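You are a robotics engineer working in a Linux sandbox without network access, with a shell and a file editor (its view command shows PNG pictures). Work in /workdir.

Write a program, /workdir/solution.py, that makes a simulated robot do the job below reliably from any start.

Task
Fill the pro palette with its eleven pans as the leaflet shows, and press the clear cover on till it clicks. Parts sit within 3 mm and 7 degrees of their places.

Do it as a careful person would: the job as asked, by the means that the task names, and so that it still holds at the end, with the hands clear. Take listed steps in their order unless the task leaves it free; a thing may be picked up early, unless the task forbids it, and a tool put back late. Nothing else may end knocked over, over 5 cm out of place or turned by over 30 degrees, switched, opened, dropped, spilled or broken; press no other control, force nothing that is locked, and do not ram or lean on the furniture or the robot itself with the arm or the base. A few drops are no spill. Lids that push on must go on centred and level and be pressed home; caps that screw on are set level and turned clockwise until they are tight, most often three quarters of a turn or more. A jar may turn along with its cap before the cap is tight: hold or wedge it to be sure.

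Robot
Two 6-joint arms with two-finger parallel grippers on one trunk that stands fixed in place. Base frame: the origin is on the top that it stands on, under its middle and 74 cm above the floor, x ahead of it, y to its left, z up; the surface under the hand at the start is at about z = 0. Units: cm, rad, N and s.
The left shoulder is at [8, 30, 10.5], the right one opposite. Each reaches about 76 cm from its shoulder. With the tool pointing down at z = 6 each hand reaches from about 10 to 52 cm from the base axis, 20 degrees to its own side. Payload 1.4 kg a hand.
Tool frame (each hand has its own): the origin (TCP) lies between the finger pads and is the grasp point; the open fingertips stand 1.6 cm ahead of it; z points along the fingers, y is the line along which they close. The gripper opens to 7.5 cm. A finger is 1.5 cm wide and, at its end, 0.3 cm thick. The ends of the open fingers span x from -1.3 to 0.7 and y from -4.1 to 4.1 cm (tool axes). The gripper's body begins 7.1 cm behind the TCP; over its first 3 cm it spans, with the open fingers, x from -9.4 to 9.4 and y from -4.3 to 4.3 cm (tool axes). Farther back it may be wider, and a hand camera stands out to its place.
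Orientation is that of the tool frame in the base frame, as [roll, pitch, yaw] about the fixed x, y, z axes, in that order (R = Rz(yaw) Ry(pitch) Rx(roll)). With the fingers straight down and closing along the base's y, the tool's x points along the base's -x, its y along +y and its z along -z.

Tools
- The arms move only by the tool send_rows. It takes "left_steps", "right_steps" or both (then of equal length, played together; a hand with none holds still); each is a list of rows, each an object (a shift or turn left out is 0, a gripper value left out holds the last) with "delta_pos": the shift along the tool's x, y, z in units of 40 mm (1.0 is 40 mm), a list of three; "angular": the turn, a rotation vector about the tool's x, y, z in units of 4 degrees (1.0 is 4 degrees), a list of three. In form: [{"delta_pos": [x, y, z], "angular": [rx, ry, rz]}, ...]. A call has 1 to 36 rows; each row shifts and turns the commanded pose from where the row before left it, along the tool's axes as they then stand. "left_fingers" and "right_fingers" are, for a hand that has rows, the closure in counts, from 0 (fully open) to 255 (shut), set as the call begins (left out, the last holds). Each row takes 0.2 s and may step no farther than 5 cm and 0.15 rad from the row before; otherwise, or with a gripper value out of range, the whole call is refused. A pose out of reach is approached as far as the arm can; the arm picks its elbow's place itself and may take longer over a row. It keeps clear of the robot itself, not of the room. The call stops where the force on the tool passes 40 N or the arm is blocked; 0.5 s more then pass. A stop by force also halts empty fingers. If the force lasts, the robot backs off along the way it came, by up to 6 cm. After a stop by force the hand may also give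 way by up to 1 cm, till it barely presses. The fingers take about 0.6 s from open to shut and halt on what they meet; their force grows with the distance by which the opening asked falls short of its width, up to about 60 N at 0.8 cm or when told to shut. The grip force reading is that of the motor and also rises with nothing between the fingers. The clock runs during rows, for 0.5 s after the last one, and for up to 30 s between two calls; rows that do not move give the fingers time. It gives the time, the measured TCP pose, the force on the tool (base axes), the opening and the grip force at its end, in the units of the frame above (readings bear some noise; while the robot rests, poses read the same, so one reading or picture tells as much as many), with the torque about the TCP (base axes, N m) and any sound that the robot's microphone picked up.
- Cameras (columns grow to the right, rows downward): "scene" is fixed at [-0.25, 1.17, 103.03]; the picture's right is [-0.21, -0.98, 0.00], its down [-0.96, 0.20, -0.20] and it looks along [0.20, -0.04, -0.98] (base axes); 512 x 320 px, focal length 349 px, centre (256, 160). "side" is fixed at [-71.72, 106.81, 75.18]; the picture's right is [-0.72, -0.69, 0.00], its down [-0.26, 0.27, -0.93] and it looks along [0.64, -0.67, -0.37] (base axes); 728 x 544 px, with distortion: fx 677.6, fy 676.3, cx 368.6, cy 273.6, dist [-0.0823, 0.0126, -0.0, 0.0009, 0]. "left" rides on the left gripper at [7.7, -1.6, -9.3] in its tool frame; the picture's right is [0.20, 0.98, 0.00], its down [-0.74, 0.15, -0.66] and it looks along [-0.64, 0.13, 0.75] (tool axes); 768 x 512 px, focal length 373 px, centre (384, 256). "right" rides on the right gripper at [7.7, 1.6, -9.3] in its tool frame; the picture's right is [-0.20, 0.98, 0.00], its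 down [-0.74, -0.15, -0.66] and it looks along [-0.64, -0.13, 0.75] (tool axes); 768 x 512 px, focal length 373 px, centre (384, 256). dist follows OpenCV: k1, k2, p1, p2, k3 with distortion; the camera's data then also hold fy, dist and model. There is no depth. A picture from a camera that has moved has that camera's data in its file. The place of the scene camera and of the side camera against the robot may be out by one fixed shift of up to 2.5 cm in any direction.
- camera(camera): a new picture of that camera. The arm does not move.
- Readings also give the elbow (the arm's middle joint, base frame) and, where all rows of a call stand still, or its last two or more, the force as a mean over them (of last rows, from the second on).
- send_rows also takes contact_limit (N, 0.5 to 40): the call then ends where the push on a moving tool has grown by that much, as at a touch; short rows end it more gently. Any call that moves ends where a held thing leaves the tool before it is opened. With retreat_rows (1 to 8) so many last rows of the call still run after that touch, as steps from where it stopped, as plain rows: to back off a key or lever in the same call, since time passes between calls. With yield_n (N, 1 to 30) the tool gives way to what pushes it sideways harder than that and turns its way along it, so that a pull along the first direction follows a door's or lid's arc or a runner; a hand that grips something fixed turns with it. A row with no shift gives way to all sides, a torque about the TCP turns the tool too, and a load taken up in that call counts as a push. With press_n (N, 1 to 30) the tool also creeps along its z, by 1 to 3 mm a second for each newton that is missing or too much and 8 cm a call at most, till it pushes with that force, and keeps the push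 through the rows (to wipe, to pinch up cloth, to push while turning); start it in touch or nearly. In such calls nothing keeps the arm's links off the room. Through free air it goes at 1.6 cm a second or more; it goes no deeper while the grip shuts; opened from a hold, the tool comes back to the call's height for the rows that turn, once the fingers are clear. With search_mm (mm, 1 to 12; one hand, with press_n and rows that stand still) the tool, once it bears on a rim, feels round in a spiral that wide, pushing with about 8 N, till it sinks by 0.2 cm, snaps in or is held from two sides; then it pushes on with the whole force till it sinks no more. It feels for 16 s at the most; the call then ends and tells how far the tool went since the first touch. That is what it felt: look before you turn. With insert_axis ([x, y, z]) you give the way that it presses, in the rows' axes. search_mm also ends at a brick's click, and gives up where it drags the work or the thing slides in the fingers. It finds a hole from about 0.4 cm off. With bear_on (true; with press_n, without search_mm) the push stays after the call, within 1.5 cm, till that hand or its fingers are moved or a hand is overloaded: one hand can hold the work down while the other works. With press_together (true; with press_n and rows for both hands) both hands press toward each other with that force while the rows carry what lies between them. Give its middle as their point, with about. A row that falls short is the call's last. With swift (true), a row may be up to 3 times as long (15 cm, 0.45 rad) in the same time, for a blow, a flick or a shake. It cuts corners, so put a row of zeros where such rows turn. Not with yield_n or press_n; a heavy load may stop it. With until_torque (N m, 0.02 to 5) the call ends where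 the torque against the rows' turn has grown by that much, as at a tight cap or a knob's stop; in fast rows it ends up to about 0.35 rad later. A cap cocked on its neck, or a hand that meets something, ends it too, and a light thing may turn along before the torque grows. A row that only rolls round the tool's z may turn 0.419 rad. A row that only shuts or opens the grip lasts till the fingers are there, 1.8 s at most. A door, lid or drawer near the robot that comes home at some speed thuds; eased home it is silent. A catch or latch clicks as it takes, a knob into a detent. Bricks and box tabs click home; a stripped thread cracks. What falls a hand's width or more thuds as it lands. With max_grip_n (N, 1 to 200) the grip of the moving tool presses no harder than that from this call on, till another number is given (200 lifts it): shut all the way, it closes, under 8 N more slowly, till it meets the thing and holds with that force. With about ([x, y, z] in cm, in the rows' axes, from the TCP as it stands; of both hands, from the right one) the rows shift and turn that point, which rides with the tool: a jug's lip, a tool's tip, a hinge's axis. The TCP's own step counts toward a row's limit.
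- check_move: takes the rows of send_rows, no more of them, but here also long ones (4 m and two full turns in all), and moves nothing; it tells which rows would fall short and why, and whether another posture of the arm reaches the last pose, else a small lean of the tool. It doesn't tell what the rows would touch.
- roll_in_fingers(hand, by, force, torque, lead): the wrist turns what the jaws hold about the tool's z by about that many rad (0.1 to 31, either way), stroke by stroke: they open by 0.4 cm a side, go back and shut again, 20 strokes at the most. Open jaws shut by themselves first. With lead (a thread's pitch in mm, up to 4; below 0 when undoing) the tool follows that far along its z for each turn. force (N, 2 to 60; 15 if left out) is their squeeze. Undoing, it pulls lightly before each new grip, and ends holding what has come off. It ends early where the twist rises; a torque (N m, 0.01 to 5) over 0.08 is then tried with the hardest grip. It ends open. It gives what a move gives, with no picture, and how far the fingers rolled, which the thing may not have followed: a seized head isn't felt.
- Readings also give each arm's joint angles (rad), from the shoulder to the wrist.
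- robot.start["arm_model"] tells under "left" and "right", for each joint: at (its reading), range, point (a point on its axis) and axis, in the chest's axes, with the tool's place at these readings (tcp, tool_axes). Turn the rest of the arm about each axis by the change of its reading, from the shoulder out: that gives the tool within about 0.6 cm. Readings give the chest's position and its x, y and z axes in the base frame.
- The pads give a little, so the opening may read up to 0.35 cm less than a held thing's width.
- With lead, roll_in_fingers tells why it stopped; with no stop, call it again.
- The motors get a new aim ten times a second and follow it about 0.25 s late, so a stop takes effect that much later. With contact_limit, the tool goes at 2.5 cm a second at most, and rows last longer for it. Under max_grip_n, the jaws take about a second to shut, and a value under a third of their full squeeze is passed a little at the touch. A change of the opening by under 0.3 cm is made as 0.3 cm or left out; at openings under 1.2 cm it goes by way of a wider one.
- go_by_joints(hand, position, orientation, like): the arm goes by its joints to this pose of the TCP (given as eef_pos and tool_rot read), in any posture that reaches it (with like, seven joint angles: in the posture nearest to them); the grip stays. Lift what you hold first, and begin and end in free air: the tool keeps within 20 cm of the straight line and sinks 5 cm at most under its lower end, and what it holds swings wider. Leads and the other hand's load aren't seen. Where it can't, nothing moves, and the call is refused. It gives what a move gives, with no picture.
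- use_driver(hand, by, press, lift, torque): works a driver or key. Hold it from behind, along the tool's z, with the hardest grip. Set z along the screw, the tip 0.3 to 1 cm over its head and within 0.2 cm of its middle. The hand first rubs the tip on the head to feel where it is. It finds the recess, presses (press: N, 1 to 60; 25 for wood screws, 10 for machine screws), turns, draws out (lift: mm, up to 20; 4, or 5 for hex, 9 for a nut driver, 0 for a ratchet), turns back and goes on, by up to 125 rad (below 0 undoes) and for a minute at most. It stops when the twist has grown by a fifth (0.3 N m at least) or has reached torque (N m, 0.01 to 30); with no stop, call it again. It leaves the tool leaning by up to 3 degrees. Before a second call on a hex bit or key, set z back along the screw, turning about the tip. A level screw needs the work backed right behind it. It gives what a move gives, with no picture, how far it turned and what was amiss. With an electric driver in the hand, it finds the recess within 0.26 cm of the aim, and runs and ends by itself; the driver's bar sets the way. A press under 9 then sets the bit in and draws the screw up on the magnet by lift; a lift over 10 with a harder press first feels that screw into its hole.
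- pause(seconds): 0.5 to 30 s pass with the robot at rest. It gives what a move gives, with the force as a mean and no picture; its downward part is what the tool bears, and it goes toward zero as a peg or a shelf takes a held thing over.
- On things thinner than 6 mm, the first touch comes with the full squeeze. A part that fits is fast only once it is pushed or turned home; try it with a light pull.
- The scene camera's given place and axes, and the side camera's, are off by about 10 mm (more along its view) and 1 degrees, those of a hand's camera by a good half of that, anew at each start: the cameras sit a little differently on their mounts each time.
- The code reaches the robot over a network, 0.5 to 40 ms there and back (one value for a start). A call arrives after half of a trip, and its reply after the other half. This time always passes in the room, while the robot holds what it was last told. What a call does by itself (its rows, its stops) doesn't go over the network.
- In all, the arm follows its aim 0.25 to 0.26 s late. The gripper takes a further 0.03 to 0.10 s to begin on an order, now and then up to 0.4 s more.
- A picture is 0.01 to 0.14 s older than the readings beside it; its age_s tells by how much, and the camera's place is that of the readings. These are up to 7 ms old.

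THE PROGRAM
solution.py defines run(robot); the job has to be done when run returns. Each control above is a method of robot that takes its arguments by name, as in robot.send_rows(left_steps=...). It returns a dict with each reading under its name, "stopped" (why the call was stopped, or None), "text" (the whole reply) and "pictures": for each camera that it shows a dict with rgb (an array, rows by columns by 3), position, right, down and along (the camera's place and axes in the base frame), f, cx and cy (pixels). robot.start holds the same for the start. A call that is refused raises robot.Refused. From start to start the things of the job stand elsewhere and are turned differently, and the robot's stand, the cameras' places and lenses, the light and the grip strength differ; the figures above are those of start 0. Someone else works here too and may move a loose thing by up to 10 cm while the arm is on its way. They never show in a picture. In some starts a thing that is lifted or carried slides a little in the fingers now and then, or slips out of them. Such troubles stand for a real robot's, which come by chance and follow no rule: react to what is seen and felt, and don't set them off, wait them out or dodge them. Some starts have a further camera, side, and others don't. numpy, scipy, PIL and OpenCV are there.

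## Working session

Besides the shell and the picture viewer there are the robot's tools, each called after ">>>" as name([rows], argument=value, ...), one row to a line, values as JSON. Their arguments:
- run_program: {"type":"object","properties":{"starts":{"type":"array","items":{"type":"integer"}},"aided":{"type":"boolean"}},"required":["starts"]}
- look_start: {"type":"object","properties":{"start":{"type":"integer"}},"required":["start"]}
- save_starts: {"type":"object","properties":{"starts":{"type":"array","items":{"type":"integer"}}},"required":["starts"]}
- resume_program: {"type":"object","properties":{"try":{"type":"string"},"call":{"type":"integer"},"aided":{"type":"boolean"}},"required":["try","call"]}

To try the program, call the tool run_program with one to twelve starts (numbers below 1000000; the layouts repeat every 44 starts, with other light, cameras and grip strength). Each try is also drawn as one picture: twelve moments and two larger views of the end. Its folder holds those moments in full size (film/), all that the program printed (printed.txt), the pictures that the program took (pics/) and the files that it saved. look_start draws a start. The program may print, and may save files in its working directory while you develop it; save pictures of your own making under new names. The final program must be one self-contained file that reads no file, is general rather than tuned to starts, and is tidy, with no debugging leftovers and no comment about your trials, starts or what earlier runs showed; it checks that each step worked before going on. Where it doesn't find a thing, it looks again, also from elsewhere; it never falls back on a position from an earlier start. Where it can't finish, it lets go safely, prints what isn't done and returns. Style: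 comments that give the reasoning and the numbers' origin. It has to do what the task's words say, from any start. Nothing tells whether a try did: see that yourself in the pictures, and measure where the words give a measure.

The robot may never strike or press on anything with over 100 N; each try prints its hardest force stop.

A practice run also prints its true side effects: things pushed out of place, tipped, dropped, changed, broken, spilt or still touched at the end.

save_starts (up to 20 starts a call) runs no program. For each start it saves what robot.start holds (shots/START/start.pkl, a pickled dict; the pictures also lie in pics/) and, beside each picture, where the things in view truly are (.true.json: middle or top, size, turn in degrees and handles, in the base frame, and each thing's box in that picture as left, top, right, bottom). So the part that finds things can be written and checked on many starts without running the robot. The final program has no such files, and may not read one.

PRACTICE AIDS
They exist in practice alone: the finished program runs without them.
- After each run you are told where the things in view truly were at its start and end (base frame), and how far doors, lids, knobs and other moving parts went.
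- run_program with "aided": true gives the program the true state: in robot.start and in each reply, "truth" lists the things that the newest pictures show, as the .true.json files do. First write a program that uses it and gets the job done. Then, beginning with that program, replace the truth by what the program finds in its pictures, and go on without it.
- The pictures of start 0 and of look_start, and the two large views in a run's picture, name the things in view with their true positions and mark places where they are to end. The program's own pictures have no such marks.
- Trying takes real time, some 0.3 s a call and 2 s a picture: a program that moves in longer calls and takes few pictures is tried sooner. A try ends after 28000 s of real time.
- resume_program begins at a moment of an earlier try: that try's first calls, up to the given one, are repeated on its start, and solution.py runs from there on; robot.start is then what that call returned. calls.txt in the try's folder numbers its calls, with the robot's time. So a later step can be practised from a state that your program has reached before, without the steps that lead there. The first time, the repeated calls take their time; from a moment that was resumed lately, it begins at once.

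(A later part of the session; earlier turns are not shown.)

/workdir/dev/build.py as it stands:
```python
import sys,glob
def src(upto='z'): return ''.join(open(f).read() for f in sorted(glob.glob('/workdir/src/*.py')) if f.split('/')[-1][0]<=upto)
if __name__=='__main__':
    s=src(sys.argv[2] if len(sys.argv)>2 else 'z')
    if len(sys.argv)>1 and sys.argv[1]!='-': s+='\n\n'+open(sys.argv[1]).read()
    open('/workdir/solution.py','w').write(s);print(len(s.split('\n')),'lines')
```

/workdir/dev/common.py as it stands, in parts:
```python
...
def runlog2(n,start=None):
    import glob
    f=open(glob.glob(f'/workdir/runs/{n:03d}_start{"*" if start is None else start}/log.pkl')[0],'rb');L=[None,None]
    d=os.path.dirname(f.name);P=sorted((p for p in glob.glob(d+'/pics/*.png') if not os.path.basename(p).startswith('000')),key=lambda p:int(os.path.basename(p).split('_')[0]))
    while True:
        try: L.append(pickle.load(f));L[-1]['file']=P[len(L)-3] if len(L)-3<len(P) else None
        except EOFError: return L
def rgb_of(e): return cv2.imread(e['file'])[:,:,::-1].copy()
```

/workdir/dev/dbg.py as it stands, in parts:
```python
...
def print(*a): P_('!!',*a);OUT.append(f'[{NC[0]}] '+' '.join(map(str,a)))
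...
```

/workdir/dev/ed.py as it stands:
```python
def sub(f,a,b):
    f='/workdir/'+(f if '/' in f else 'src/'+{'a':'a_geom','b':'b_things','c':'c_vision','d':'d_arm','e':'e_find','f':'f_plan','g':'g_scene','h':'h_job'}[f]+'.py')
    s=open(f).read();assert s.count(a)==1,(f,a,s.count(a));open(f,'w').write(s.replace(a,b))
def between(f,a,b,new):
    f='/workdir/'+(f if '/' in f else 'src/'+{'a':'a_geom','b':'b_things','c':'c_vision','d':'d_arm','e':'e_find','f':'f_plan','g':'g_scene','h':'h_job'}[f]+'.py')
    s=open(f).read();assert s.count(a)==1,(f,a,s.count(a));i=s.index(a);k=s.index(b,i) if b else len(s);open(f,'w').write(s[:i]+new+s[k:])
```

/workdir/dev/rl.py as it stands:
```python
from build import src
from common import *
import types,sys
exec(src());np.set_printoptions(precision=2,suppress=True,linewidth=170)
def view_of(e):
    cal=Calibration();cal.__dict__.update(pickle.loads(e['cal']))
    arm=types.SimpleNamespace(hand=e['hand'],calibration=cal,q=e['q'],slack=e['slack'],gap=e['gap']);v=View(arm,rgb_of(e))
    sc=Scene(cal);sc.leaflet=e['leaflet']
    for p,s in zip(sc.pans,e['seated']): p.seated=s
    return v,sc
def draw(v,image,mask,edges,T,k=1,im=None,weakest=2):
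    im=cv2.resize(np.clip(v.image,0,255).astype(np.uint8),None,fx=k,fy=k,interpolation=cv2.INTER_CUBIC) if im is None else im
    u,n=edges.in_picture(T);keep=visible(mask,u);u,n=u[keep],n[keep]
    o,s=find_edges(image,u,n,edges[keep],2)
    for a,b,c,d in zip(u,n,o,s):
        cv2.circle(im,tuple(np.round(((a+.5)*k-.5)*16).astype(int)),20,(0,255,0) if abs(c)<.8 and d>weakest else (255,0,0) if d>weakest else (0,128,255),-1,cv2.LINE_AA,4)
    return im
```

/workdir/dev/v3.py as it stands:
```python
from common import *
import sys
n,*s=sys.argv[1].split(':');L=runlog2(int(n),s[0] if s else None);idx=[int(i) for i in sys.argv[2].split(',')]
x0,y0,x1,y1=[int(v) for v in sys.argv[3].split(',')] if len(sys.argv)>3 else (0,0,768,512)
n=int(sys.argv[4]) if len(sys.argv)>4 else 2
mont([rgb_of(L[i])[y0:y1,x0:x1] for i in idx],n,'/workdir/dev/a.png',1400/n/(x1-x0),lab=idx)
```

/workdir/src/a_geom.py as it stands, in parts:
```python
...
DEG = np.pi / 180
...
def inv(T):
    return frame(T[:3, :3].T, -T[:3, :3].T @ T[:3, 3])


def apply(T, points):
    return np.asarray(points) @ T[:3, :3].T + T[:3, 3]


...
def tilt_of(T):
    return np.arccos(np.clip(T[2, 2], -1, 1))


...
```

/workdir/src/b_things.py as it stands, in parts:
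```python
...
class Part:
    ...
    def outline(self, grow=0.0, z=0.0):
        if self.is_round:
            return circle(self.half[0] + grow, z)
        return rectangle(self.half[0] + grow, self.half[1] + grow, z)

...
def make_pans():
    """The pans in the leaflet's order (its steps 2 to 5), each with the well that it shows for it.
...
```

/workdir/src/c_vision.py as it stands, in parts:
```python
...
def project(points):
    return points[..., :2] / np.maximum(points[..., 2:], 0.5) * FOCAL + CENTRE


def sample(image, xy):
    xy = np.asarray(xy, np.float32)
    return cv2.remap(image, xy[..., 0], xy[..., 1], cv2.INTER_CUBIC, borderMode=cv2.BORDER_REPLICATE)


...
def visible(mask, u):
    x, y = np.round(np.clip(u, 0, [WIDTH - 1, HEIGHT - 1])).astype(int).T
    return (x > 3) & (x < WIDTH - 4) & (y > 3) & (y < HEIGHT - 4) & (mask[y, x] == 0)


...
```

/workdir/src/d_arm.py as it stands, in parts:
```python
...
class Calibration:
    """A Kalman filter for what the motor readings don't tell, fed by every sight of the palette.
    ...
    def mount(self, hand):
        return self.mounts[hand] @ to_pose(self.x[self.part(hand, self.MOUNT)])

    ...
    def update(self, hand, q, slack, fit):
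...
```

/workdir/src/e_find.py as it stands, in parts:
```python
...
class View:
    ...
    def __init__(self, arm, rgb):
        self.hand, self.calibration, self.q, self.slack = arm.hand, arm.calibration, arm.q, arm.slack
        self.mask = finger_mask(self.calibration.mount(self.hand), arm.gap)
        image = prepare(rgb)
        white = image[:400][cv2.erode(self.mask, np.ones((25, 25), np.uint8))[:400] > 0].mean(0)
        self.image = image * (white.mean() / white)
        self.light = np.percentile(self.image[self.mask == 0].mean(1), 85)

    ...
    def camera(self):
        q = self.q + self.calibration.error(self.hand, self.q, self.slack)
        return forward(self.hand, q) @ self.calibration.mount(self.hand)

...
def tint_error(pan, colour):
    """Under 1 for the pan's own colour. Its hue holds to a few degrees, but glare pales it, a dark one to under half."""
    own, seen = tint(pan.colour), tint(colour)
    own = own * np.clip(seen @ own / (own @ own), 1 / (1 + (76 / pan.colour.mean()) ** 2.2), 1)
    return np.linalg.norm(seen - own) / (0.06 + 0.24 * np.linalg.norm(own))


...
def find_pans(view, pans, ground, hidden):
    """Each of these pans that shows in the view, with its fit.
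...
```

```bash
cd /workdir/dev; python - <<'EOF'
from common import *
L=runlog2(22,19)
for i in (73,74,75,76,77,79,83,84,90,92,93,94):
    t=L[i]['truth'];print(i,{k:v for k,v in t['palette cover'].items() if k not in('name','box')},t['pro palette']['centre'])
print(L[75]['truth'].keys())
for k,t in L[75]['truth'].items(): print(k,t['centre'],t.get('tilt'))
EOF
```

```text
73 {'centre': [26.4, -10.3, 7.1], 'size': [19.6, 13.2, 3.4], 'yaw': -90.0, 'tilt': 1, 'foot_top_z': [5.3, 9.0]} [26.6, -10.5, 1.8]
74 {'centre': [26.6, -10.4, 4.8], 'size': [19.6, 13.2, 3.4], 'yaw': -90.0, 'tilt': 1, 'foot_top_z': [3.0, 6.6]} [26.6, -10.5, 1.8]
75 {'centre': [26.6, -10.5, 4.0], 'size': [19.6, 13.2, 3.4], 'yaw': -90.0, 'tilt': 0, 'foot_top_z': [2.3, 5.8]} [26.6, -10.5, 1.8]
76 {'centre': [26.6, -10.4, 5.0], 'size': [19.6, 13.2, 3.4], 'yaw': -90.0, 'tilt': 3, 'foot_top_z': [2.8, 7.1]} [26.6, -10.5, 1.8]
77 {'centre': [26.6, -10.5, 4.0], 'size': [19.6, 13.2, 3.4], 'yaw': -90.0, 'tilt': 0, 'foot_top_z': [2.3, 5.8]} [26.6, -10.5, 1.8]
79 {'centre': [26.6, -10.5, 4.0], 'size': [19.6, 13.2, 3.4], 'yaw': -90.0, 'tilt': 0, 'foot_top_z': [2.3, 5.8]} [26.6, -10.5, 1.8]
83 {'centre': [26.6, -10.6, 4.0], 'size': [19.6, 13.2, 3.4], 'yaw': -90.0, 'tilt': 0, 'foot_top_z': [2.3, 5.7]} [26.6, -10.6, 1.8]
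84 {'centre': [26.5, -10.8, 7.8], 'size': [19.6, 13.2, 3.4], 'yaw': -90.0, 'tilt': 5, 'foot_top_z': [5.6, 10.1]} [26.6, -10.6, 1.8]
90 {'centre': [26.6, -10.6, 4.0], 'size': [19.6, 13.2, 3.4], 'yaw': -90.0, 'tilt': 0, 'foot_top_z': [2.3, 5.7]} [26.6, -10.6, 1.8]
92 {'centre': [26.9, -10.5, 4.8], 'size': [19.6, 13.2, 3.4], 'yaw': -90.0, 'tilt': 1, 'foot_top_z': [2.9, 6.7]} [26.6, -10.6, 1.8]
93 {'centre': [26.6, -10.6, 4.0], 'size': [19.6, 13.2, 3.4], 'yaw': -90.0, 'tilt': 0, 'foot_top_z': [2.3, 5.7]} [26.6, -10.6, 1.8]
94 {'centre': [26.6, -10.6, 3.9], 'size': [19.6, 13.2, 3.4], 'yaw': -90.0, 'tilt': 0, 'foot_top_z': [2.2, 5.6]} [26.6, -10.6, 1.8]
dict_keys(['face powder pan', 'contour pan', 'highlighter pan', 'red lip pan', 'pink lip pan', 'orange lip pan', 'teal shadow pan', 'purple shadow pan', 'green shadow pan', 'blue shadow pan', 'yellow shadow pan', 'palette cover', 'beige work board', 'pro palette', 'palette leaflet'])
face powder pan [29.6, -4.2, 2.9] 0
contour pan [30.7, -10.6, 2.9] 0
highlighter pan [30.7, -16.9, 2.9] 0
red lip pan [26.6, -9.5, 2.9] 0
pink lip pan [26.6, -13.8, 2.9] 0
orange lip pan [26.6, -18.1, 2.9] 0
teal shadow pan [22.4, -2.8, 2.9] 0
purple shadow pan [22.4, -6.7, 2.9] 0
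green shadow pan [22.4, -10.5, 2.9] 0
blue shadow pan [22.4, -14.3, 2.9] 0
yellow shadow pan [22.3, -18.1, 2.9] 0
palette cover [26.6, -10.5, 4.0] 0
beige work board [31.6, -10.5, 0.7] 0
pro palette [26.6, -10.5, 1.8] 0
palette leaflet [57.6, -8.0, 13.3] 0
```

```bash
cd /workdir; cat > solution.py <<'EOF'
import numpy as np
from scipy.spatial.transform import Rotation as R
def show(tag,r):
    t=[x for x in r.get('truth',[]) or [] if x['name']=='palette cover']
    print(tag,r['clock'],r['right_eef_pos'],np.round(np.degrees(r['right_tool_rot']),1),r['right_ft_force'],r['right_torque'],r['right_finger_gap'],[l for l in r['text'].split('\n') if 'heard' in l or 'press' in l],t and (t[0]['centre'],t[0]['tilt'],t[0]['foot_top_z']))
def run(robot):
    show('start',robot.start)
    z=[{}]
    for f,n in ((15,8),(22,8),(30,8),(30,20)):
        r=robot.send_rows(right_steps=z*n,press_n=f,bear_on=True);show(f,r)
        show('cam',robot.camera(camera='right'))
EOF
```

```text
(no output)
```

>>> resume_program(try="022_start19", call=294, aided=true)

```text
start 19: the program crashed; ended at 593 s after 2 calls; force stops 0; side effects: palette cover is still touched; picture: runs/023_start19/film.png
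truly, at the start (base frame, cm): face powder pan middle [41.7, 10.2, 1.5], turned -93.0 degrees; contour pan middle [43.2, -21.5, 1.5], turned 44.0 degrees; highlighter pan middle [41.4, -11.7, 1.5], turned -90.0 degrees; red lip pan middle [39.1, 2.8, 1.5], turned 122.0 degrees; pink lip pan middle [36.2, -18.8, 1.5], turned -4.0 degrees; orange lip pan middle [11.4, 5.4, 0.7], turned 170.0 degrees; teal shadow pan middle [32.4, 8.6, 1.5], turned -89.0 degrees; purple shadow pan middle [32.4, 26.7, 0.7], turned -49.0 degrees; green shadow pan middle [40.2, -5.0, 1.5], turned 151.0 degrees; blue shadow pan middle [52.5, 18.9, 0.7], turned 12.0 degrees; yellow shadow pan middle [18.0, 23.9, 0.7], turned -111.0 degrees; palette cover middle [24.3, -33.0, 2.5], turned -157.0 degrees; beige work board middle [31.6, -10.5, 0.7], turned -90.0 degrees; pro palette middle [26.6, -10.5, 1.8], turned -90.0 degrees; palette leaflet middle [57.6, -8.0, 13.3], turned -91.0 degrees
truly, at the end (base frame, cm): face powder pan middle [29.6, -4.2, 2.9], turned -107.0 degrees; contour pan middle [30.7, -10.7, 2.9], turned -90.0 degrees; highlighter pan middle [30.7, -16.9, 2.9], turned -90.0 degrees; red lip pan middle [26.6, -9.5, 2.9], turned 90.0 degrees; pink lip pan middle [26.6, -13.8, 2.9], turned -1.0 degrees; orange lip pan middle [26.6, -18.1, 2.9], turned 89.0 degrees; teal shadow pan middle [22.4, -2.8, 2.9], turned -113.0 degrees; purple shadow pan middle [22.4, -6.7, 2.9], turned -107.0 degrees; green shadow pan middle [22.4, -10.5, 2.9], turned -148.0 degrees; blue shadow pan middle [22.4, -14.3, 2.9], turned -135.0 degrees; yellow shadow pan middle [22.3, -18.1, 2.9], turned 102.0 degrees; palette cover middle [26.6, -10.6, 4.0], turned -90.0 degrees; pro palette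 middle [26.6, -10.5, 1.8], turned -90.0 degrees; beige work board middle [31.6, -10.5, 0.7], turned -90.0 degrees; palette leaflet middle [57.6, -8.0, 13.3], turned -91.0 degrees
start 590.3 [26.85, -11.18, 6.15] [-179.9   -3.3 -179.7] [3.2, 1.5, 2.6] [-0.1, 0.06, -0.07] 4.36 [] ([26.6, -10.5, 4.0], 0, [2.3, 5.8])
15 592.5 [26.77, -11.18, 6.04] [ 179.6   -2.5 -179.7] [4.2, 1.4, 14.7] [-0.5, 0.15, 0.0] 4.36 ['right_still pressing with: 15'] ([26.6, -10.6, 4.0], 1, [2.2, 5.8])
Traceback (most recent call last):
  File "solution.py", line 11, in run
    show('cam',robot.camera(camera='right'))
    ~~~~^^^^^^^^^^^^^^^^^^^^^^^^^^^^^^^^^^^^
  File "solution.py", line 5, in show
    print(tag,r['clock'],r['right_eef_pos'],np.round(np.degrees(r['right_tool_rot']),1),r['right_ft_force'],r['right_torque'],r['right_finger_gap'],[l for l in r['text'].split('\n') if 'heard' in l or 'press' in l],t and (t[0]['centre'],t[0]['tilt'],t[0]['foot_top_z']))
              ~^^^^^^^^^
KeyError: 'clock'
```

```bash
cd /workdir; cat > solution.py <<'EOF'
import numpy as np
from scipy.spatial.transform import Rotation as R
def show(tag,r):
    t=[x for x in r.get('truth',[]) or [] if x['name']=='palette cover']
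    print(tag,r['clock'],r['right_eef_pos'],np.round(np.degrees(r['right_tool_rot']),1),r['right_ft_force'],r['right_torque'],r['right_finger_gap'],[l for l in r['text'].split('\n') if 'heard' in l or 'press' in l],t and (t[0]['centre'],t[0]['tilt'],t[0]['foot_top_z']))
def run(robot):
    show('start',robot.start)
    z=[{}]
    for f,n in ((15,8),(22,8),(30,8),(30,20)):
        r=robot.send_rows(right_steps=z*n,press_n=f,bear_on=True);show(f,r)
EOF
```

```text
(no output)
```

>>> resume_program(try="022_start19", call=294, aided=true)

```text
start 19: the program ran to its end; ended at 601 s after 4 calls; force stops 0; side effects: palette cover is still touched; picture: runs/024_start19/film.png
truly, at the start (base frame, cm): face powder pan middle [41.7, 10.2, 1.5], turned -93.0 degrees; contour pan middle [43.2, -21.5, 1.5], turned 44.0 degrees; highlighter pan middle [41.4, -11.7, 1.5], turned -90.0 degrees; red lip pan middle [39.1, 2.8, 1.5], turned 122.0 degrees; pink lip pan middle [36.2, -18.8, 1.5], turned -4.0 degrees; orange lip pan middle [11.4, 5.4, 0.7], turned 170.0 degrees; teal shadow pan middle [32.4, 8.6, 1.5], turned -89.0 degrees; purple shadow pan middle [32.4, 26.7, 0.7], turned -49.0 degrees; green shadow pan middle [40.2, -5.0, 1.5], turned 151.0 degrees; blue shadow pan middle [52.5, 18.9, 0.7], turned 12.0 degrees; yellow shadow pan middle [18.0, 23.9, 0.7], turned -111.0 degrees; palette cover middle [24.3, -33.0, 2.5], turned -157.0 degrees; beige work board middle [31.6, -10.5, 0.7], turned -90.0 degrees; pro palette middle [26.6, -10.5, 1.8], turned -90.0 degrees; palette leaflet middle [57.6, -8.0, 13.3], turned -91.0 degrees
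truly, at the end (base frame, cm): face powder pan middle [29.5, -4.2, 2.9], turned -107.0 degrees; contour pan middle [30.7, -10.7, 2.9], turned -90.0 degrees; highlighter pan middle [30.7, -16.9, 2.9], turned -89.0 degrees; red lip pan middle [26.6, -9.6, 2.9], turned 90.0 degrees; pink lip pan middle [26.6, -13.8, 2.9], turned -1.0 degrees; orange lip pan middle [26.6, -18.1, 2.9], turned 89.0 degrees; teal shadow pan middle [22.4, -2.9, 2.9], turned -113.0 degrees; purple shadow pan middle [22.4, -6.7, 2.9], turned -107.0 degrees; green shadow pan middle [22.3, -10.5, 2.9], turned -148.0 degrees; blue shadow pan middle [22.4, -14.3, 2.9], turned -135.0 degrees; yellow shadow pan middle [22.3, -18.1, 2.9], turned 102.0 degrees; palette cover middle [26.6, -10.5, 3.9], turned -90.0 degrees; pro palette middle [26.6, -10.5, 1.8], turned -90.0 degrees; beige work board middle [31.6, -10.5, 0.7], turned -90.0 degrees; palette leaflet middle [57.6, -8.0, 13.3], turned -91.0 degrees
start 590.3 [26.85, -11.17, 6.15] [-179.9   -3.3 -179.7] [3.7, 2.1, 1.4] [-0.08, 0.04, -0.04] 4.36 [] ([26.6, -10.5, 4.0], 0, [2.3, 5.8])
15 592.5 [26.76, -11.2, 6.04] [ 179.5   -2.5 -179.7] [5.2, 3.5, 15.0] [-0.6, 0.18, -0.02] 4.36 ['right_still pressing with: 15'] ([26.6, -10.6, 4.0], 1, [2.2, 5.8])
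22 594.7 [26.77, -11.12, 5.84] [ 179.    -1.7 -179.7] [2.7, 1.8, 21.2] [-0.88, -0.06, 0.02] 4.36 ['right_still pressing with: 22', 'heard: snap'] ([26.6, -10.5, 3.9], 0, [2.2, 5.6])
30 596.8 [26.6, -11.24, 5.66] [ 179.    -1.7 -179.7] [2.8, 1.3, 28.0] [-0.94, 0.07, -0.01] 4.38 ['right_still pressing with: 30'] ([26.6, -10.5, 3.9], 0, [2.2, 5.6])
30 601.4 [26.59, -11.24, 5.64] [ 179.    -1.6 -179.7] [2.1, 2.1, 29.7] [-0.96, 0.01, -0.03] 4.38 ['right_still pressing with: 30'] ([26.6, -10.5, 3.9], 0, [2.2, 5.6])
```

```bash
cd /workdir/dev; python v3.py 22:10 12,21,22,23,24,26,28,36,37 0,0,768,440 3
```

```text
(no output)
```

View /workdir/dev/a.png

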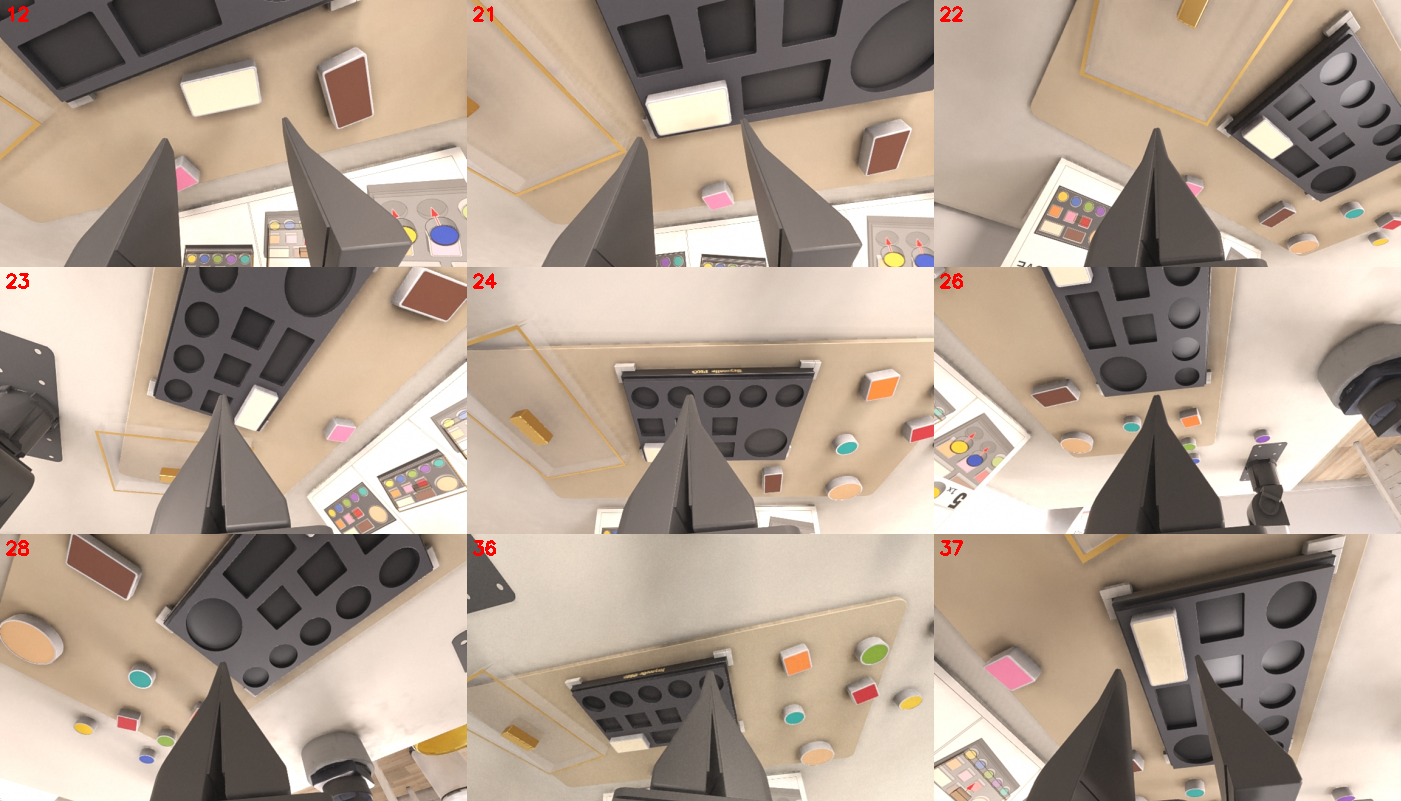

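```bash
cd /workdir/dev; cat > t33.py <<'EOF'
# raw colour of held pans
from rl import *
import glob
for d in sorted(glob.glob('/workdir/runs/02[12]_*')):
    n,s=int(d.split('/')[-1][:3]),int(d.split('start')[-1]);L=runlog2(n,s);o=[]
    for name in ('highlighter pan','face powder pan','pink lip pan','yellow shadow pan','orange lip pan'):
        c=[]
        for e in [e for e in L if e and e.get('held')==name][:3]:
            cal=Calibration();cal.__dict__.update(pickle.loads(e['cal']));p=[p for p in make_pans() if p.name==name][0]
            u=project(apply(inv(cal.mount(e['hand']))@e['hold'],p.outline(-.6)[0]));x=sample(rgb_of(e).astype(np.float32),u[None])[0];c.append(x[np.argsort(-x.sum(1))[:13]].mean(0))
        o.append(name[:2]+str(np.max(c,0).round().astype(int)) if c else '-')
    print(n,s,*o)
EOF
python t33.py
```

```text
21 12 hi[168 160 138] fa[161 132  98] pi[161  92 115] ye[157 131  33] or[157  82  40]
21 15 hi[202 201 185] fa[182 156 124] pi[186 114 150] ye[181 159  45] or[168  90  44]
21 18 hi[198 192 170] fa[186 153 118] pi[188 110 141] ye[168 142  39] or[178  95  46]
21 2 hi[203 195 173] fa[186 155 119] pi[175 102 131] ye[181 153  42] or[182  98  47]
21 22 hi[207 186 160] fa[185 141 103] pi[202 115 145] ye[176 144  41] or[197 103  50]
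21 24 hi[192 191 172] fa[173 147 113] pi[172 103 134] ye[168 147  40] or[160  88  42]
21 26 hi[171 165 140] fa[202 165 119] pi[175  99 119] ye[145 117  32] or[141  72  35]
21 3 hi[164 160 149] fa[171 146 118] pi[162  97 130] ye[158 137  38] or[155  84  41]
21 38 hi[175 166 146] fa[198 163 129] pi[158  89 114] ye[168 140  43] or[174  91  43]
21 4 hi[219 204 180] fa[219 176 135] pi[185 104 131] ye[198 161  46] or[200 106  50]
21 40 hi[180 169 144] fa[197 162 121] pi[165  93 115] ye[155 127  34] or[125  64  31]
21 9 hi[176 174 154] fa[198 156 117] pi[118  68  83] - or[141  75  37]
22 1 hi[201 185 159] fa[188 139 100] pi[197 114 144] ye[173 141  40] or[191 100  46]
22 10 hi[254 232 201] fa[202 161 118] pi[211 116 142] ye[202 159  44] or[234 120  56]
22 11 hi[170 163 145] fa[166 137 105] pi[146  83 107] ye[143 120  30] or[148  77  35]
22 13 hi[186 175 157] fa[191 156 121] pi[170  97 126] ye[189 157  43] or[163  84  39]
22 14 hi[205 200 179] fa[199 164 128] pi[179 106 137] ye[192 164  46] or[180  98  45]
22 16 hi[193 182 158] fa[195 157 116] pi[177 101 126] ye[167 136  37] or[172  89  42]
22 17 hi[238 207 171] fa[216 170 125] pi[198 105 124] ye[205 157  38] or[210 102  44]
22 19 hi[200 185 165] fa[191 150 111] pi[213 122 157] ye[169 137  38] or[203 107  49]
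22 25 hi[215 194 158] fa[203 159 110] pi[188 102 119] ye[169 133  32] or[182  92  38]
22 40 hi[175 164 139] fa[182 149 110] pi[175 100 123] ye[150 123  33] or[130  65  31]
22 8 hi[183 174 152] fa[171 138 105] pi[160  91 117] ye[161 134  36] or[164  89  41]
22 9 hi[177 175 154] fa[208 166 125] pi[112  65  79] ye[177 141  39] or[170  93  42]
```

```bash
cd /workdir/dev; cat > t34.py <<'EOF'
from rl import *
L=runlog2(22,10);ims=[]
for i in list(range(2,15))+list(range(21,29))+[36,37,40]:
    e=L[i];v,sc=view_of(e);p=sc.pans[0];t=np.array(L[max(i,12)]['truth'][p.name]['centre'])+[-.4,-.2,.7]
    u=project(apply(inv(v.camera),t))
    if not visible(v.mask,u[None])[0]: continue
    x,y=u.astype(int);raw=rgb_of(e)[y-2:y+3,x-2:x+3].mean((0,1));c=v.image[y-2:y+3,x-2:x+3].mean((0,1))
    f=find_pans(v,[p],sc.ground,sc.hidden).get(p)
    print(i,e['hand'][0],raw.round(),c.round(),'%.2f'%tint_error(p,c),round(v.light),f and (((v.camera@f.pose)[:3,3]-t).round(1),round(f.match,2),f.seen,round(tilt_of(v.camera@f.pose)/DEG)))
EOF
python t34.py; cat > e14.py <<'EOF'
from ed import *
sub('e','''        self.image = image * (white.mean() / white)
''','''        clipped, image = np.clip((image - 244) / 8, 0, 1), image * (white.mean() / white)
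        self.image = image + clipped * (image.max(2, keepdims=True) - image)  # or overexposed white would come out tinted
''')
EOF
python e14.py; echo; python t34.py
```

```text
2 l [197. 180. 150.] [181. 180. 164.] 0.22 198 (array([ 0.2, -0.6, -0.4]), 1.0, 40, 1)
4 r [224. 203. 174.] [207. 205. 187.] 0.19 216 (array([ 0.5, -0.1, -0.5]), 1.0, 40, 2)
5 r [250. 226. 195.] [231. 229. 209.] 0.19 227 (array([ 0.7,  0.4, -0.7]), 1.0, 40, 1)
6 r [254. 254. 223.] [234. 258. 241.] 1.47 241 None
8 l [206. 189. 159.] [192. 190. 171.] 0.25 200 (array([ 0.6, -0.2, -0.6]), 0.93, 40, 1)
12 r [255. 251. 219.] [236. 255. 235.] 1.18 195 (array([ -3.2, -16.5,  -0.1]), 0.91, 22, 1)
13 r [255. 240. 209.] [236. 243. 224.] 0.55 193 (array([ 0.3,  1.2, -0.9]), 1.0, 40, 1)
14 r [249. 225. 196.] [230. 228. 210.] 0.14 177 (array([-0.1, -0.1, -0.3]), 1.0, 40, 1)
21 r [255. 254. 221.] [235. 258. 238.] 1.36 199 None
22 r [254. 251. 218.] [235. 254. 235.] 1.20 187 None
23 r [255. 255. 233.] [237. 258. 248.] 1.53 240 None
25 r [254. 254. 224.] [237. 258. 239.] 1.30 230 None
36 l [244. 224. 192.] [228. 225. 206.] 0.13 210 (array([ 0.1, -0.2, -0.3]), 1.0, 40, 1)
37 r [233. 210. 179.] [213. 213. 195.] 0.23 221 (array([-0.2,  0.1, -0.2]), 1.0, 40, 0)
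40 r [254. 229. 196.] [233. 233. 213.] 0.25 240 (array([-0.1,  0.1, -0.2]), 0.95, 40, 1)

2 l [197. 180. 150.] [181. 180. 164.] 0.22 198 (array([ 0.2, -0.6, -0.4]), 1.0, 40, 1)
4 r [224. 203. 174.] [207. 205. 187.] 0.19 216 (array([ 0.5, -0.1, -0.5]), 1.0, 40, 2)
5 r [250. 226. 195.] [231. 229. 209.] 0.19 227 (array([ 0.7,  0.4, -0.7]), 1.0, 40, 1)
6 r [254. 254. 223.] [258. 258. 241.] 0.27 245 (array([ 0.2,  0.3, -0.3]), 1.0, 28, 1)
8 l [206. 189. 159.] [192. 190. 171.] 0.25 200 (array([ 0.6, -0.2, -0.6]), 0.93, 40, 1)
12 r [255. 251. 219.] [255. 255. 235.] 0.23 195 (array([-0.1, -0.1, -0.3]), 1.0, 40, 1)
13 r [255. 240. 209.] [243. 243. 224.] 0.23 193 (array([ 0.2,  0.9, -0.7]), 1.0, 40, 1)
14 r [249. 225. 196.] [230. 228. 210.] 0.14 177 (array([-0.1, -0.1, -0.3]), 1.0, 40, 1)
21 r [255. 254. 221.] [258. 258. 238.] 0.23 199 (array([-0.1, -0. , -0.1]), 1.0, 40, 1)
22 r [254. 251. 218.] [254. 254. 235.] 0.23 187 (array([-0.1,  0.3, -0.3]), 1.0, 40, 0)
23 r [255. 255. 233.] [258. 258. 248.] 0.53 242 (array([-0.1, -0.1, -0.3]), 1.0, 38, 1)
25 r [254. 254. 224.] [258. 258. 239.] 0.24 230 (array([-0.2,  0.1, -0.2]), 1.0, 21, 0)
36 l [244. 224. 192.] [228. 225. 206.] 0.13 210 (array([ 0.1, -0.2, -0.3]), 1.0, 40, 1)
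37 r [233. 210. 179.] [213. 213. 195.] 0.23 221 (array([-0.2,  0.1, -0.2]), 1.0, 40, 1)
40 r [254. 229. 196.] [233. 233. 213.] 0.23 244 (array([-0.1,  0.1, -0.2]), 1.0, 40, 1)
```

```bash
cd /workdir/dev; cat st.py; python st.py 22; cd ../runs; for s in 1 13 14; do echo == $s; grep -B24 "didn't go into" 022_start$s/dbg.txt | grep -v trim | cut -c1-170; done
```

```text
import glob,re,sys,collections,numpy as np
E=collections.defaultdict(list);H=collections.defaultdict(list);D=collections.defaultdict(list)
for n in sys.argv[1:]:
  for f in sorted(glob.glob(f'/workdir/runs/{int(n):03d}_start*/dbg.txt')):
    cnt=0;first=True
    for l in open(f):
        if ' grip ' in l and ' at [' in l: cnt=0;first=True;name=re.search(r'grip (.*) at',l)[1]
        m=re.search(r'depth (\S+)',l)
        if m and first: D[name].append(float(m[1]));first=False
        if 'entered' in l: cnt+=1
        m=re.search(r'home (.*) (True|False) (\S+) (\S+) (\S+)',l)
        if m and cnt: E[m[1]].append(cnt);H[m[1]].append([float(x) for x in m.groups()[2:]]);cnt=0
for k in E: h=np.array(H[k]);print(f'{k:18s}',''.join(map(str,E[k])),'up med %.2f sd %.2f'%(np.median(h[:,1]),h[:,1].std()),'aside %.2f tilt %.1f'%(np.median(h[:,0]),np.median(h[:,2])),'depth %.2f sd %.2f'%(np.mean(D[k]),np.std(D[k])))
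highlighter pan    1311121211111 up med -0.10 sd 0.07 aside 0.05 tilt 0.9 depth 0.68 sd 0.13
contour pan        111211211111 up med -0.07 sd 0.05 aside 0.03 tilt 0.5 depth 0.76 sd 0.18
face powder pan    121133111111 up med -0.05 sd 0.04 aside 0.04 tilt 0.2 depth 0.68 sd 0.09
orange lip pan     111111111122 up med -0.06 sd 0.01 aside 0.04 tilt 0.3 depth 0.68 sd 0.19
pink lip pan       113112112111 up med -0.06 sd 0.01 aside 0.04 tilt 0.3 depth 0.63 sd 0.10
red lip pan        112121111311 up med -0.01 sd 0.03 aside 0.04 tilt 0.5 depth 0.64 sd 0.10
green shadow pan   241111111111 up med -0.01 sd 0.03 aside 0.04 tilt 0.2 depth 0.68 sd 0.14
purple shadow pan  111111111212 up med -0.03 sd 0.05 aside 0.08 tilt 2.6 depth 0.73 sd 0.25
teal shadow pan    221311111111 up med -0.08 sd 0.08 aside 0.07 tilt 1.8 depth 0.91 sd 0.17
yellow shadow pan  111211112211 up med -0.02 sd 0.03 aside 0.04 tilt 0.6 depth 0.77 sd 0.10
blue shadow pan    211113111111 up med -0.01 sd 0.08 aside 0.09 tilt 2.5 depth 0.73 sd 0.19
cover              111111111111 up med -0.03 sd 0.01 aside 0.01 tilt 0.1 depth -0.25 sd 0.06
== 1
[230]       entered teal shadow pan aside 0.02 up 0.31 stretch 1.000
[231] look 53 l [22.  -2.4  4.4] pal 0.97/170 s1.3 corr 0.02 0.1 held d 0.02 0.2 depth 1.02 aside 0.03 up 0.33 tilt 0.4 turn 0.0
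[234] look 54 l [22.  -2.3  6.9] pal 0.84/270 s2.2 corr 0.07 0.1 
[234]    home teal shadow pan True 0.07 -0.08 2.0 0.0
[234] grip yellow shadow pan at [38.6 22.3  1.3] tilt 0 left pitch 0 gap 4.4 cost 0.0 relay cpu 35
[236] look 55 l [38.4 22.6  6.8]  - 
[242] look 56 l [12.2 -7.4  7.3] pal 0.93/290 s3.6 corr 0.20 0.1 held d 0.06 0.1 depth 0.71 aside 14.42 up 2.85 tilt 0.5 turn 0.0
[246] grip yellow shadow pan at [12.8 -7.3  1.4] tilt 0 right pitch 0 gap 4.4 cost 0.0 direct cpu 37
[249] look 57 r [12.4 -7.2  6.8] pal 0.92/290 s2.1 corr 0.10 0.2 
[255] look 58 r [ 22.6 -17.5   7.6] pal 0.97/333 s4.7 corr 0.16 0.2 held d 0.21 1.1 depth 0.86 aside 0.34 up 3.43 tilt 1.3 turn 0.0
[257] look 59 r [ 22.3 -17.7   5.2] pal 0.95/301 s3.0 corr 0.05 0.2 held d 0.04 0.6 depth 0.89 aside 0.11 up 1.08 tilt 1.2 turn 0.0
[260]       entered yellow shadow pan aside 0.07 up 0.17 stretch 1.000
[261] look 60 r [ 22.3 -17.6   4.4] pal 0.95/284 s2.6 corr 0.04 0.1 held d 0.03 0.1 depth 0.91 aside 0.06 up 0.22 tilt 0.5 turn 0.0
[264] look 61 r [ 22.2 -17.6   6.9] pal 0.85/338 s1.7 corr 0.02 0.1 
[264]    home yellow shadow pan True 0.04 0.04 0.7 0.0
[264] grip blue shadow pan at [30.4 26.4  1.3] tilt 3 left pitch 8 gap 4.4 cost 0.2 direct cpu 38
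[267] look 62 l [30.5 26.6  6.6]  - 
[273] look 63 l [ 21.7 -14.1   7.7] pal 0.93/273 s2.4 corr 0.16 0.3 held d 0.44 0.1 depth 1.05 aside 0.73 up 3.72 tilt 0.9 turn 0.0
[275] look 64 l [ 22.1 -13.5   4.7] pal 0.82/237 s6.7 corr 0.19 0.2 held d 0.05 0.3 depth 1.09 aside 0.36 up 0.74 tilt 0.7 turn 0.0
[286]       entered blue shadow pan aside 0.13 up 0.50 stretch 1.000
[287] look 65 l [ 22.2 -13.7   4.6] pal 0.82/237 s5.1 corr 0.13 0.2 held d 0.03 0.2 depth 1.12 aside 0.21 up 0.62 tilt 0.4 turn 0.0
[288] !! Setback: the blue shadow pan didn't go into its seat
== 13
[149]    home pink lip pan True 0.05 -0.06 0.6 0.1
[149] grip red lip pan at [16.8  9.4  1.9] tilt 20 right pitch 22 gap 4.4 cost 1.2 direct cpu 25
[151] look 38 r [16.4  9.4  6.9]  - 
[158] look 39 r [ 26.4 -19.2   7.6] pal 0.99/377 s1.8 corr 0.08 0.3 held d 0.15 0.9 depth 0.65 aside 0.06 up 3.44 tilt 1.4 turn 0.6
[160] look 40 r [ 26.4 -19.2   5.2] pal 0.97/380 s2.9 corr 0.04 0.1 held d 0.00 0.2 depth 0.65 aside 0.15 up 1.04 tilt 0.8 turn 0.4
[165]       entered red lip pan aside 0.06 up 0.24 stretch 1.000
[166] look 41 r [ 26.3 -19.2   4.4] pal 0.96/370 s1.7 corr 0.03 0.1 held d 0.01 0.4 depth 0.65 aside 0.04 up 0.24 tilt 0.3 turn 0.4
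[169] look 42 r [ 26.4 -19.1   5.1] pal 0.96/380 s2.2 corr 0.04 0.1 held d 0.02 0.3 depth 0.64 aside 0.13 up 0.92 tilt 0.6 turn 0.7
[170]       entered red lip pan aside 0.01 up 0.24 stretch 1.000
[171] look 43 r [ 26.3 -19.2   4.4] pal 0.96/370 s1.5 corr 0.03 0.1 held d 0.01 0.3 depth 0.64 aside 0.05 up 0.24 tilt 0.6 turn 0.1
[174] look 44 r [ 26.4 -19.    5.2] pal 0.96/380 s0.9 corr 0.01 0.0 held d 0.01 0.2 depth 0.64 aside 0.18 up 1.00 tilt 1.0 turn 0.2
[175]       entered red lip pan aside 0.06 up 0.23 stretch 1.000
[176] look 45 r [ 26.3 -19.2   4.4] pal 0.96/370 s1.7 corr 0.02 0.1 held d 0.01 0.2 depth 0.64 aside 0.04 up 0.23 tilt 0.5 turn 0.2
[179] look 46 r [ 26.5 -19.2   5.1] pal 0.96/378 s2.3 corr 0.05 0.1 held d 0.01 0.2 depth 0.65 aside 0.24 up 0.90 tilt 0.8 turn 0.3
[187]       entered red lip pan aside 0.01 up 0.16 stretch 1.000
[188] look 47 r [ 26.3 -19.1   4.4] pal 0.95/371 s1.9 corr 0.08 0.2 held d 0.01 0.2 depth 0.66 aside 0.03 up 0.24 tilt 0.2 turn 0.1
[191] look 48 r [ 26.5 -19.2   5.1] pal 0.96/378 s2.6 corr 0.06 0.1 held d 0.01 0.6 depth 0.65 aside 0.19 up 0.90 tilt 0.6 turn 0.5
[193]       entered red lip pan aside 0.04 up 0.27 stretch 1.000
[194] look 49 r [ 26.3 -19.1   4.4] pal 0.95/374 s1.3 corr 0.02 0.0 held d 0.02 0.6 depth 0.66 aside 0.05 up 0.26 tilt 0.6 turn 0.3
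[195] !! Setback: the red lip pan didn't go into its seat
== 14
[186] look 42 r [ 26.1 -14.4   5.4] pal 0.97/380 s2.8 corr 0.05 0.1 held d 0.02 1.9 depth 0.65 aside 0.21 up 1.03 tilt 2.5 turn 0.9
[189]       entered red lip pan aside 0.04 up 0.35 stretch 1.000
[190] look 43 r [ 26.  -14.5   4.8] pal 0.97/373 s4.7 corr 0.12 0.1 held d 0.00 0.3 depth 0.65 aside 0.06 up 0.46 tilt 0.2 turn 0.3
[193] look 44 r [ 26.2 -14.4   5.3] pal 0.96/383 s2.8 corr 0.08 0.1 held d 0.07 0.3 depth 0.71 aside 0.20 up 1.03 tilt 1.2 turn 0.0
[201]       entered red lip pan aside 0.09 up -0.01 stretch 0.994
[204] look 45 r [ 26.1 -14.6   7. ] pal 0.89/423 s2.3 corr 0.08 0.1 
[204]    home red lip pan True 0.07 -0.01 0.5 0.4
[204] grip green shadow pan at [ 43.9 -13.6   1.8] tilt 0 right pitch 0 gap 3.6 cost 0.5 direct cpu 28
[206] look 46 r [ 43.7 -13.8   6.9]  - 
[212] look 47 r [ 21.7 -15.6   7.5] pal 0.94/386 s1.4 corr 0.03 0.1 held d 0.03 0.6 depth 0.69 aside 0.03 up 3.18 tilt 0.8 turn 0.0
[214] look 48 r [ 21.7 -15.4   5.5] pal 0.93/369 s1.1 corr 0.01 0.0 held d 0.03 0.2 depth 0.67 aside 0.20 up 1.10 tilt 1.3 turn 0.0
[222]       entered green shadow pan aside 0.06 up -0.01 stretch 1.000
[225] look 49 r [ 21.7 -15.6   6.9] pal 0.85/410 s1.2 corr 0.04 0.1 
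[225]    home green shadow pan True 0.01 -0.03 0.2 0.0
[225] grip purple shadow pan at [30.4  1.1  2.5] tilt 0 right pitch 0 gap 4.4 cost 0.0 direct cpu 29
[227] look 50 r [30.5  1.   7. ]  - 
[233] look 51 r [ 22.  -11.7   7.6] pal 0.95/372 s1.2 corr 0.02 0.1 held d 0.51 0.9 depth 1.10 aside 0.20 up 3.68 tilt 1.0 turn 0.0
[235] look 52 r [ 21.8 -11.6   5. ] pal 0.94/320 s1.7 corr 0.04 0.1 held d 0.02 0.1 depth 1.08 aside 0.21 up 1.00 tilt 1.2 turn 0.0
[243]       entered purple shadow pan aside 0.04 up 0.31 stretch 1.000
[244] look 53 r [ 21.7 -11.8   4.3] pal 0.93/292 s2.0 corr 0.06 0.1 held d 0.01 0.2 depth 1.08 aside 0.02 up 0.36 tilt 0.2 turn 0.0
[245] !! Setback: the purple shadow pan didn't go into its seat
```

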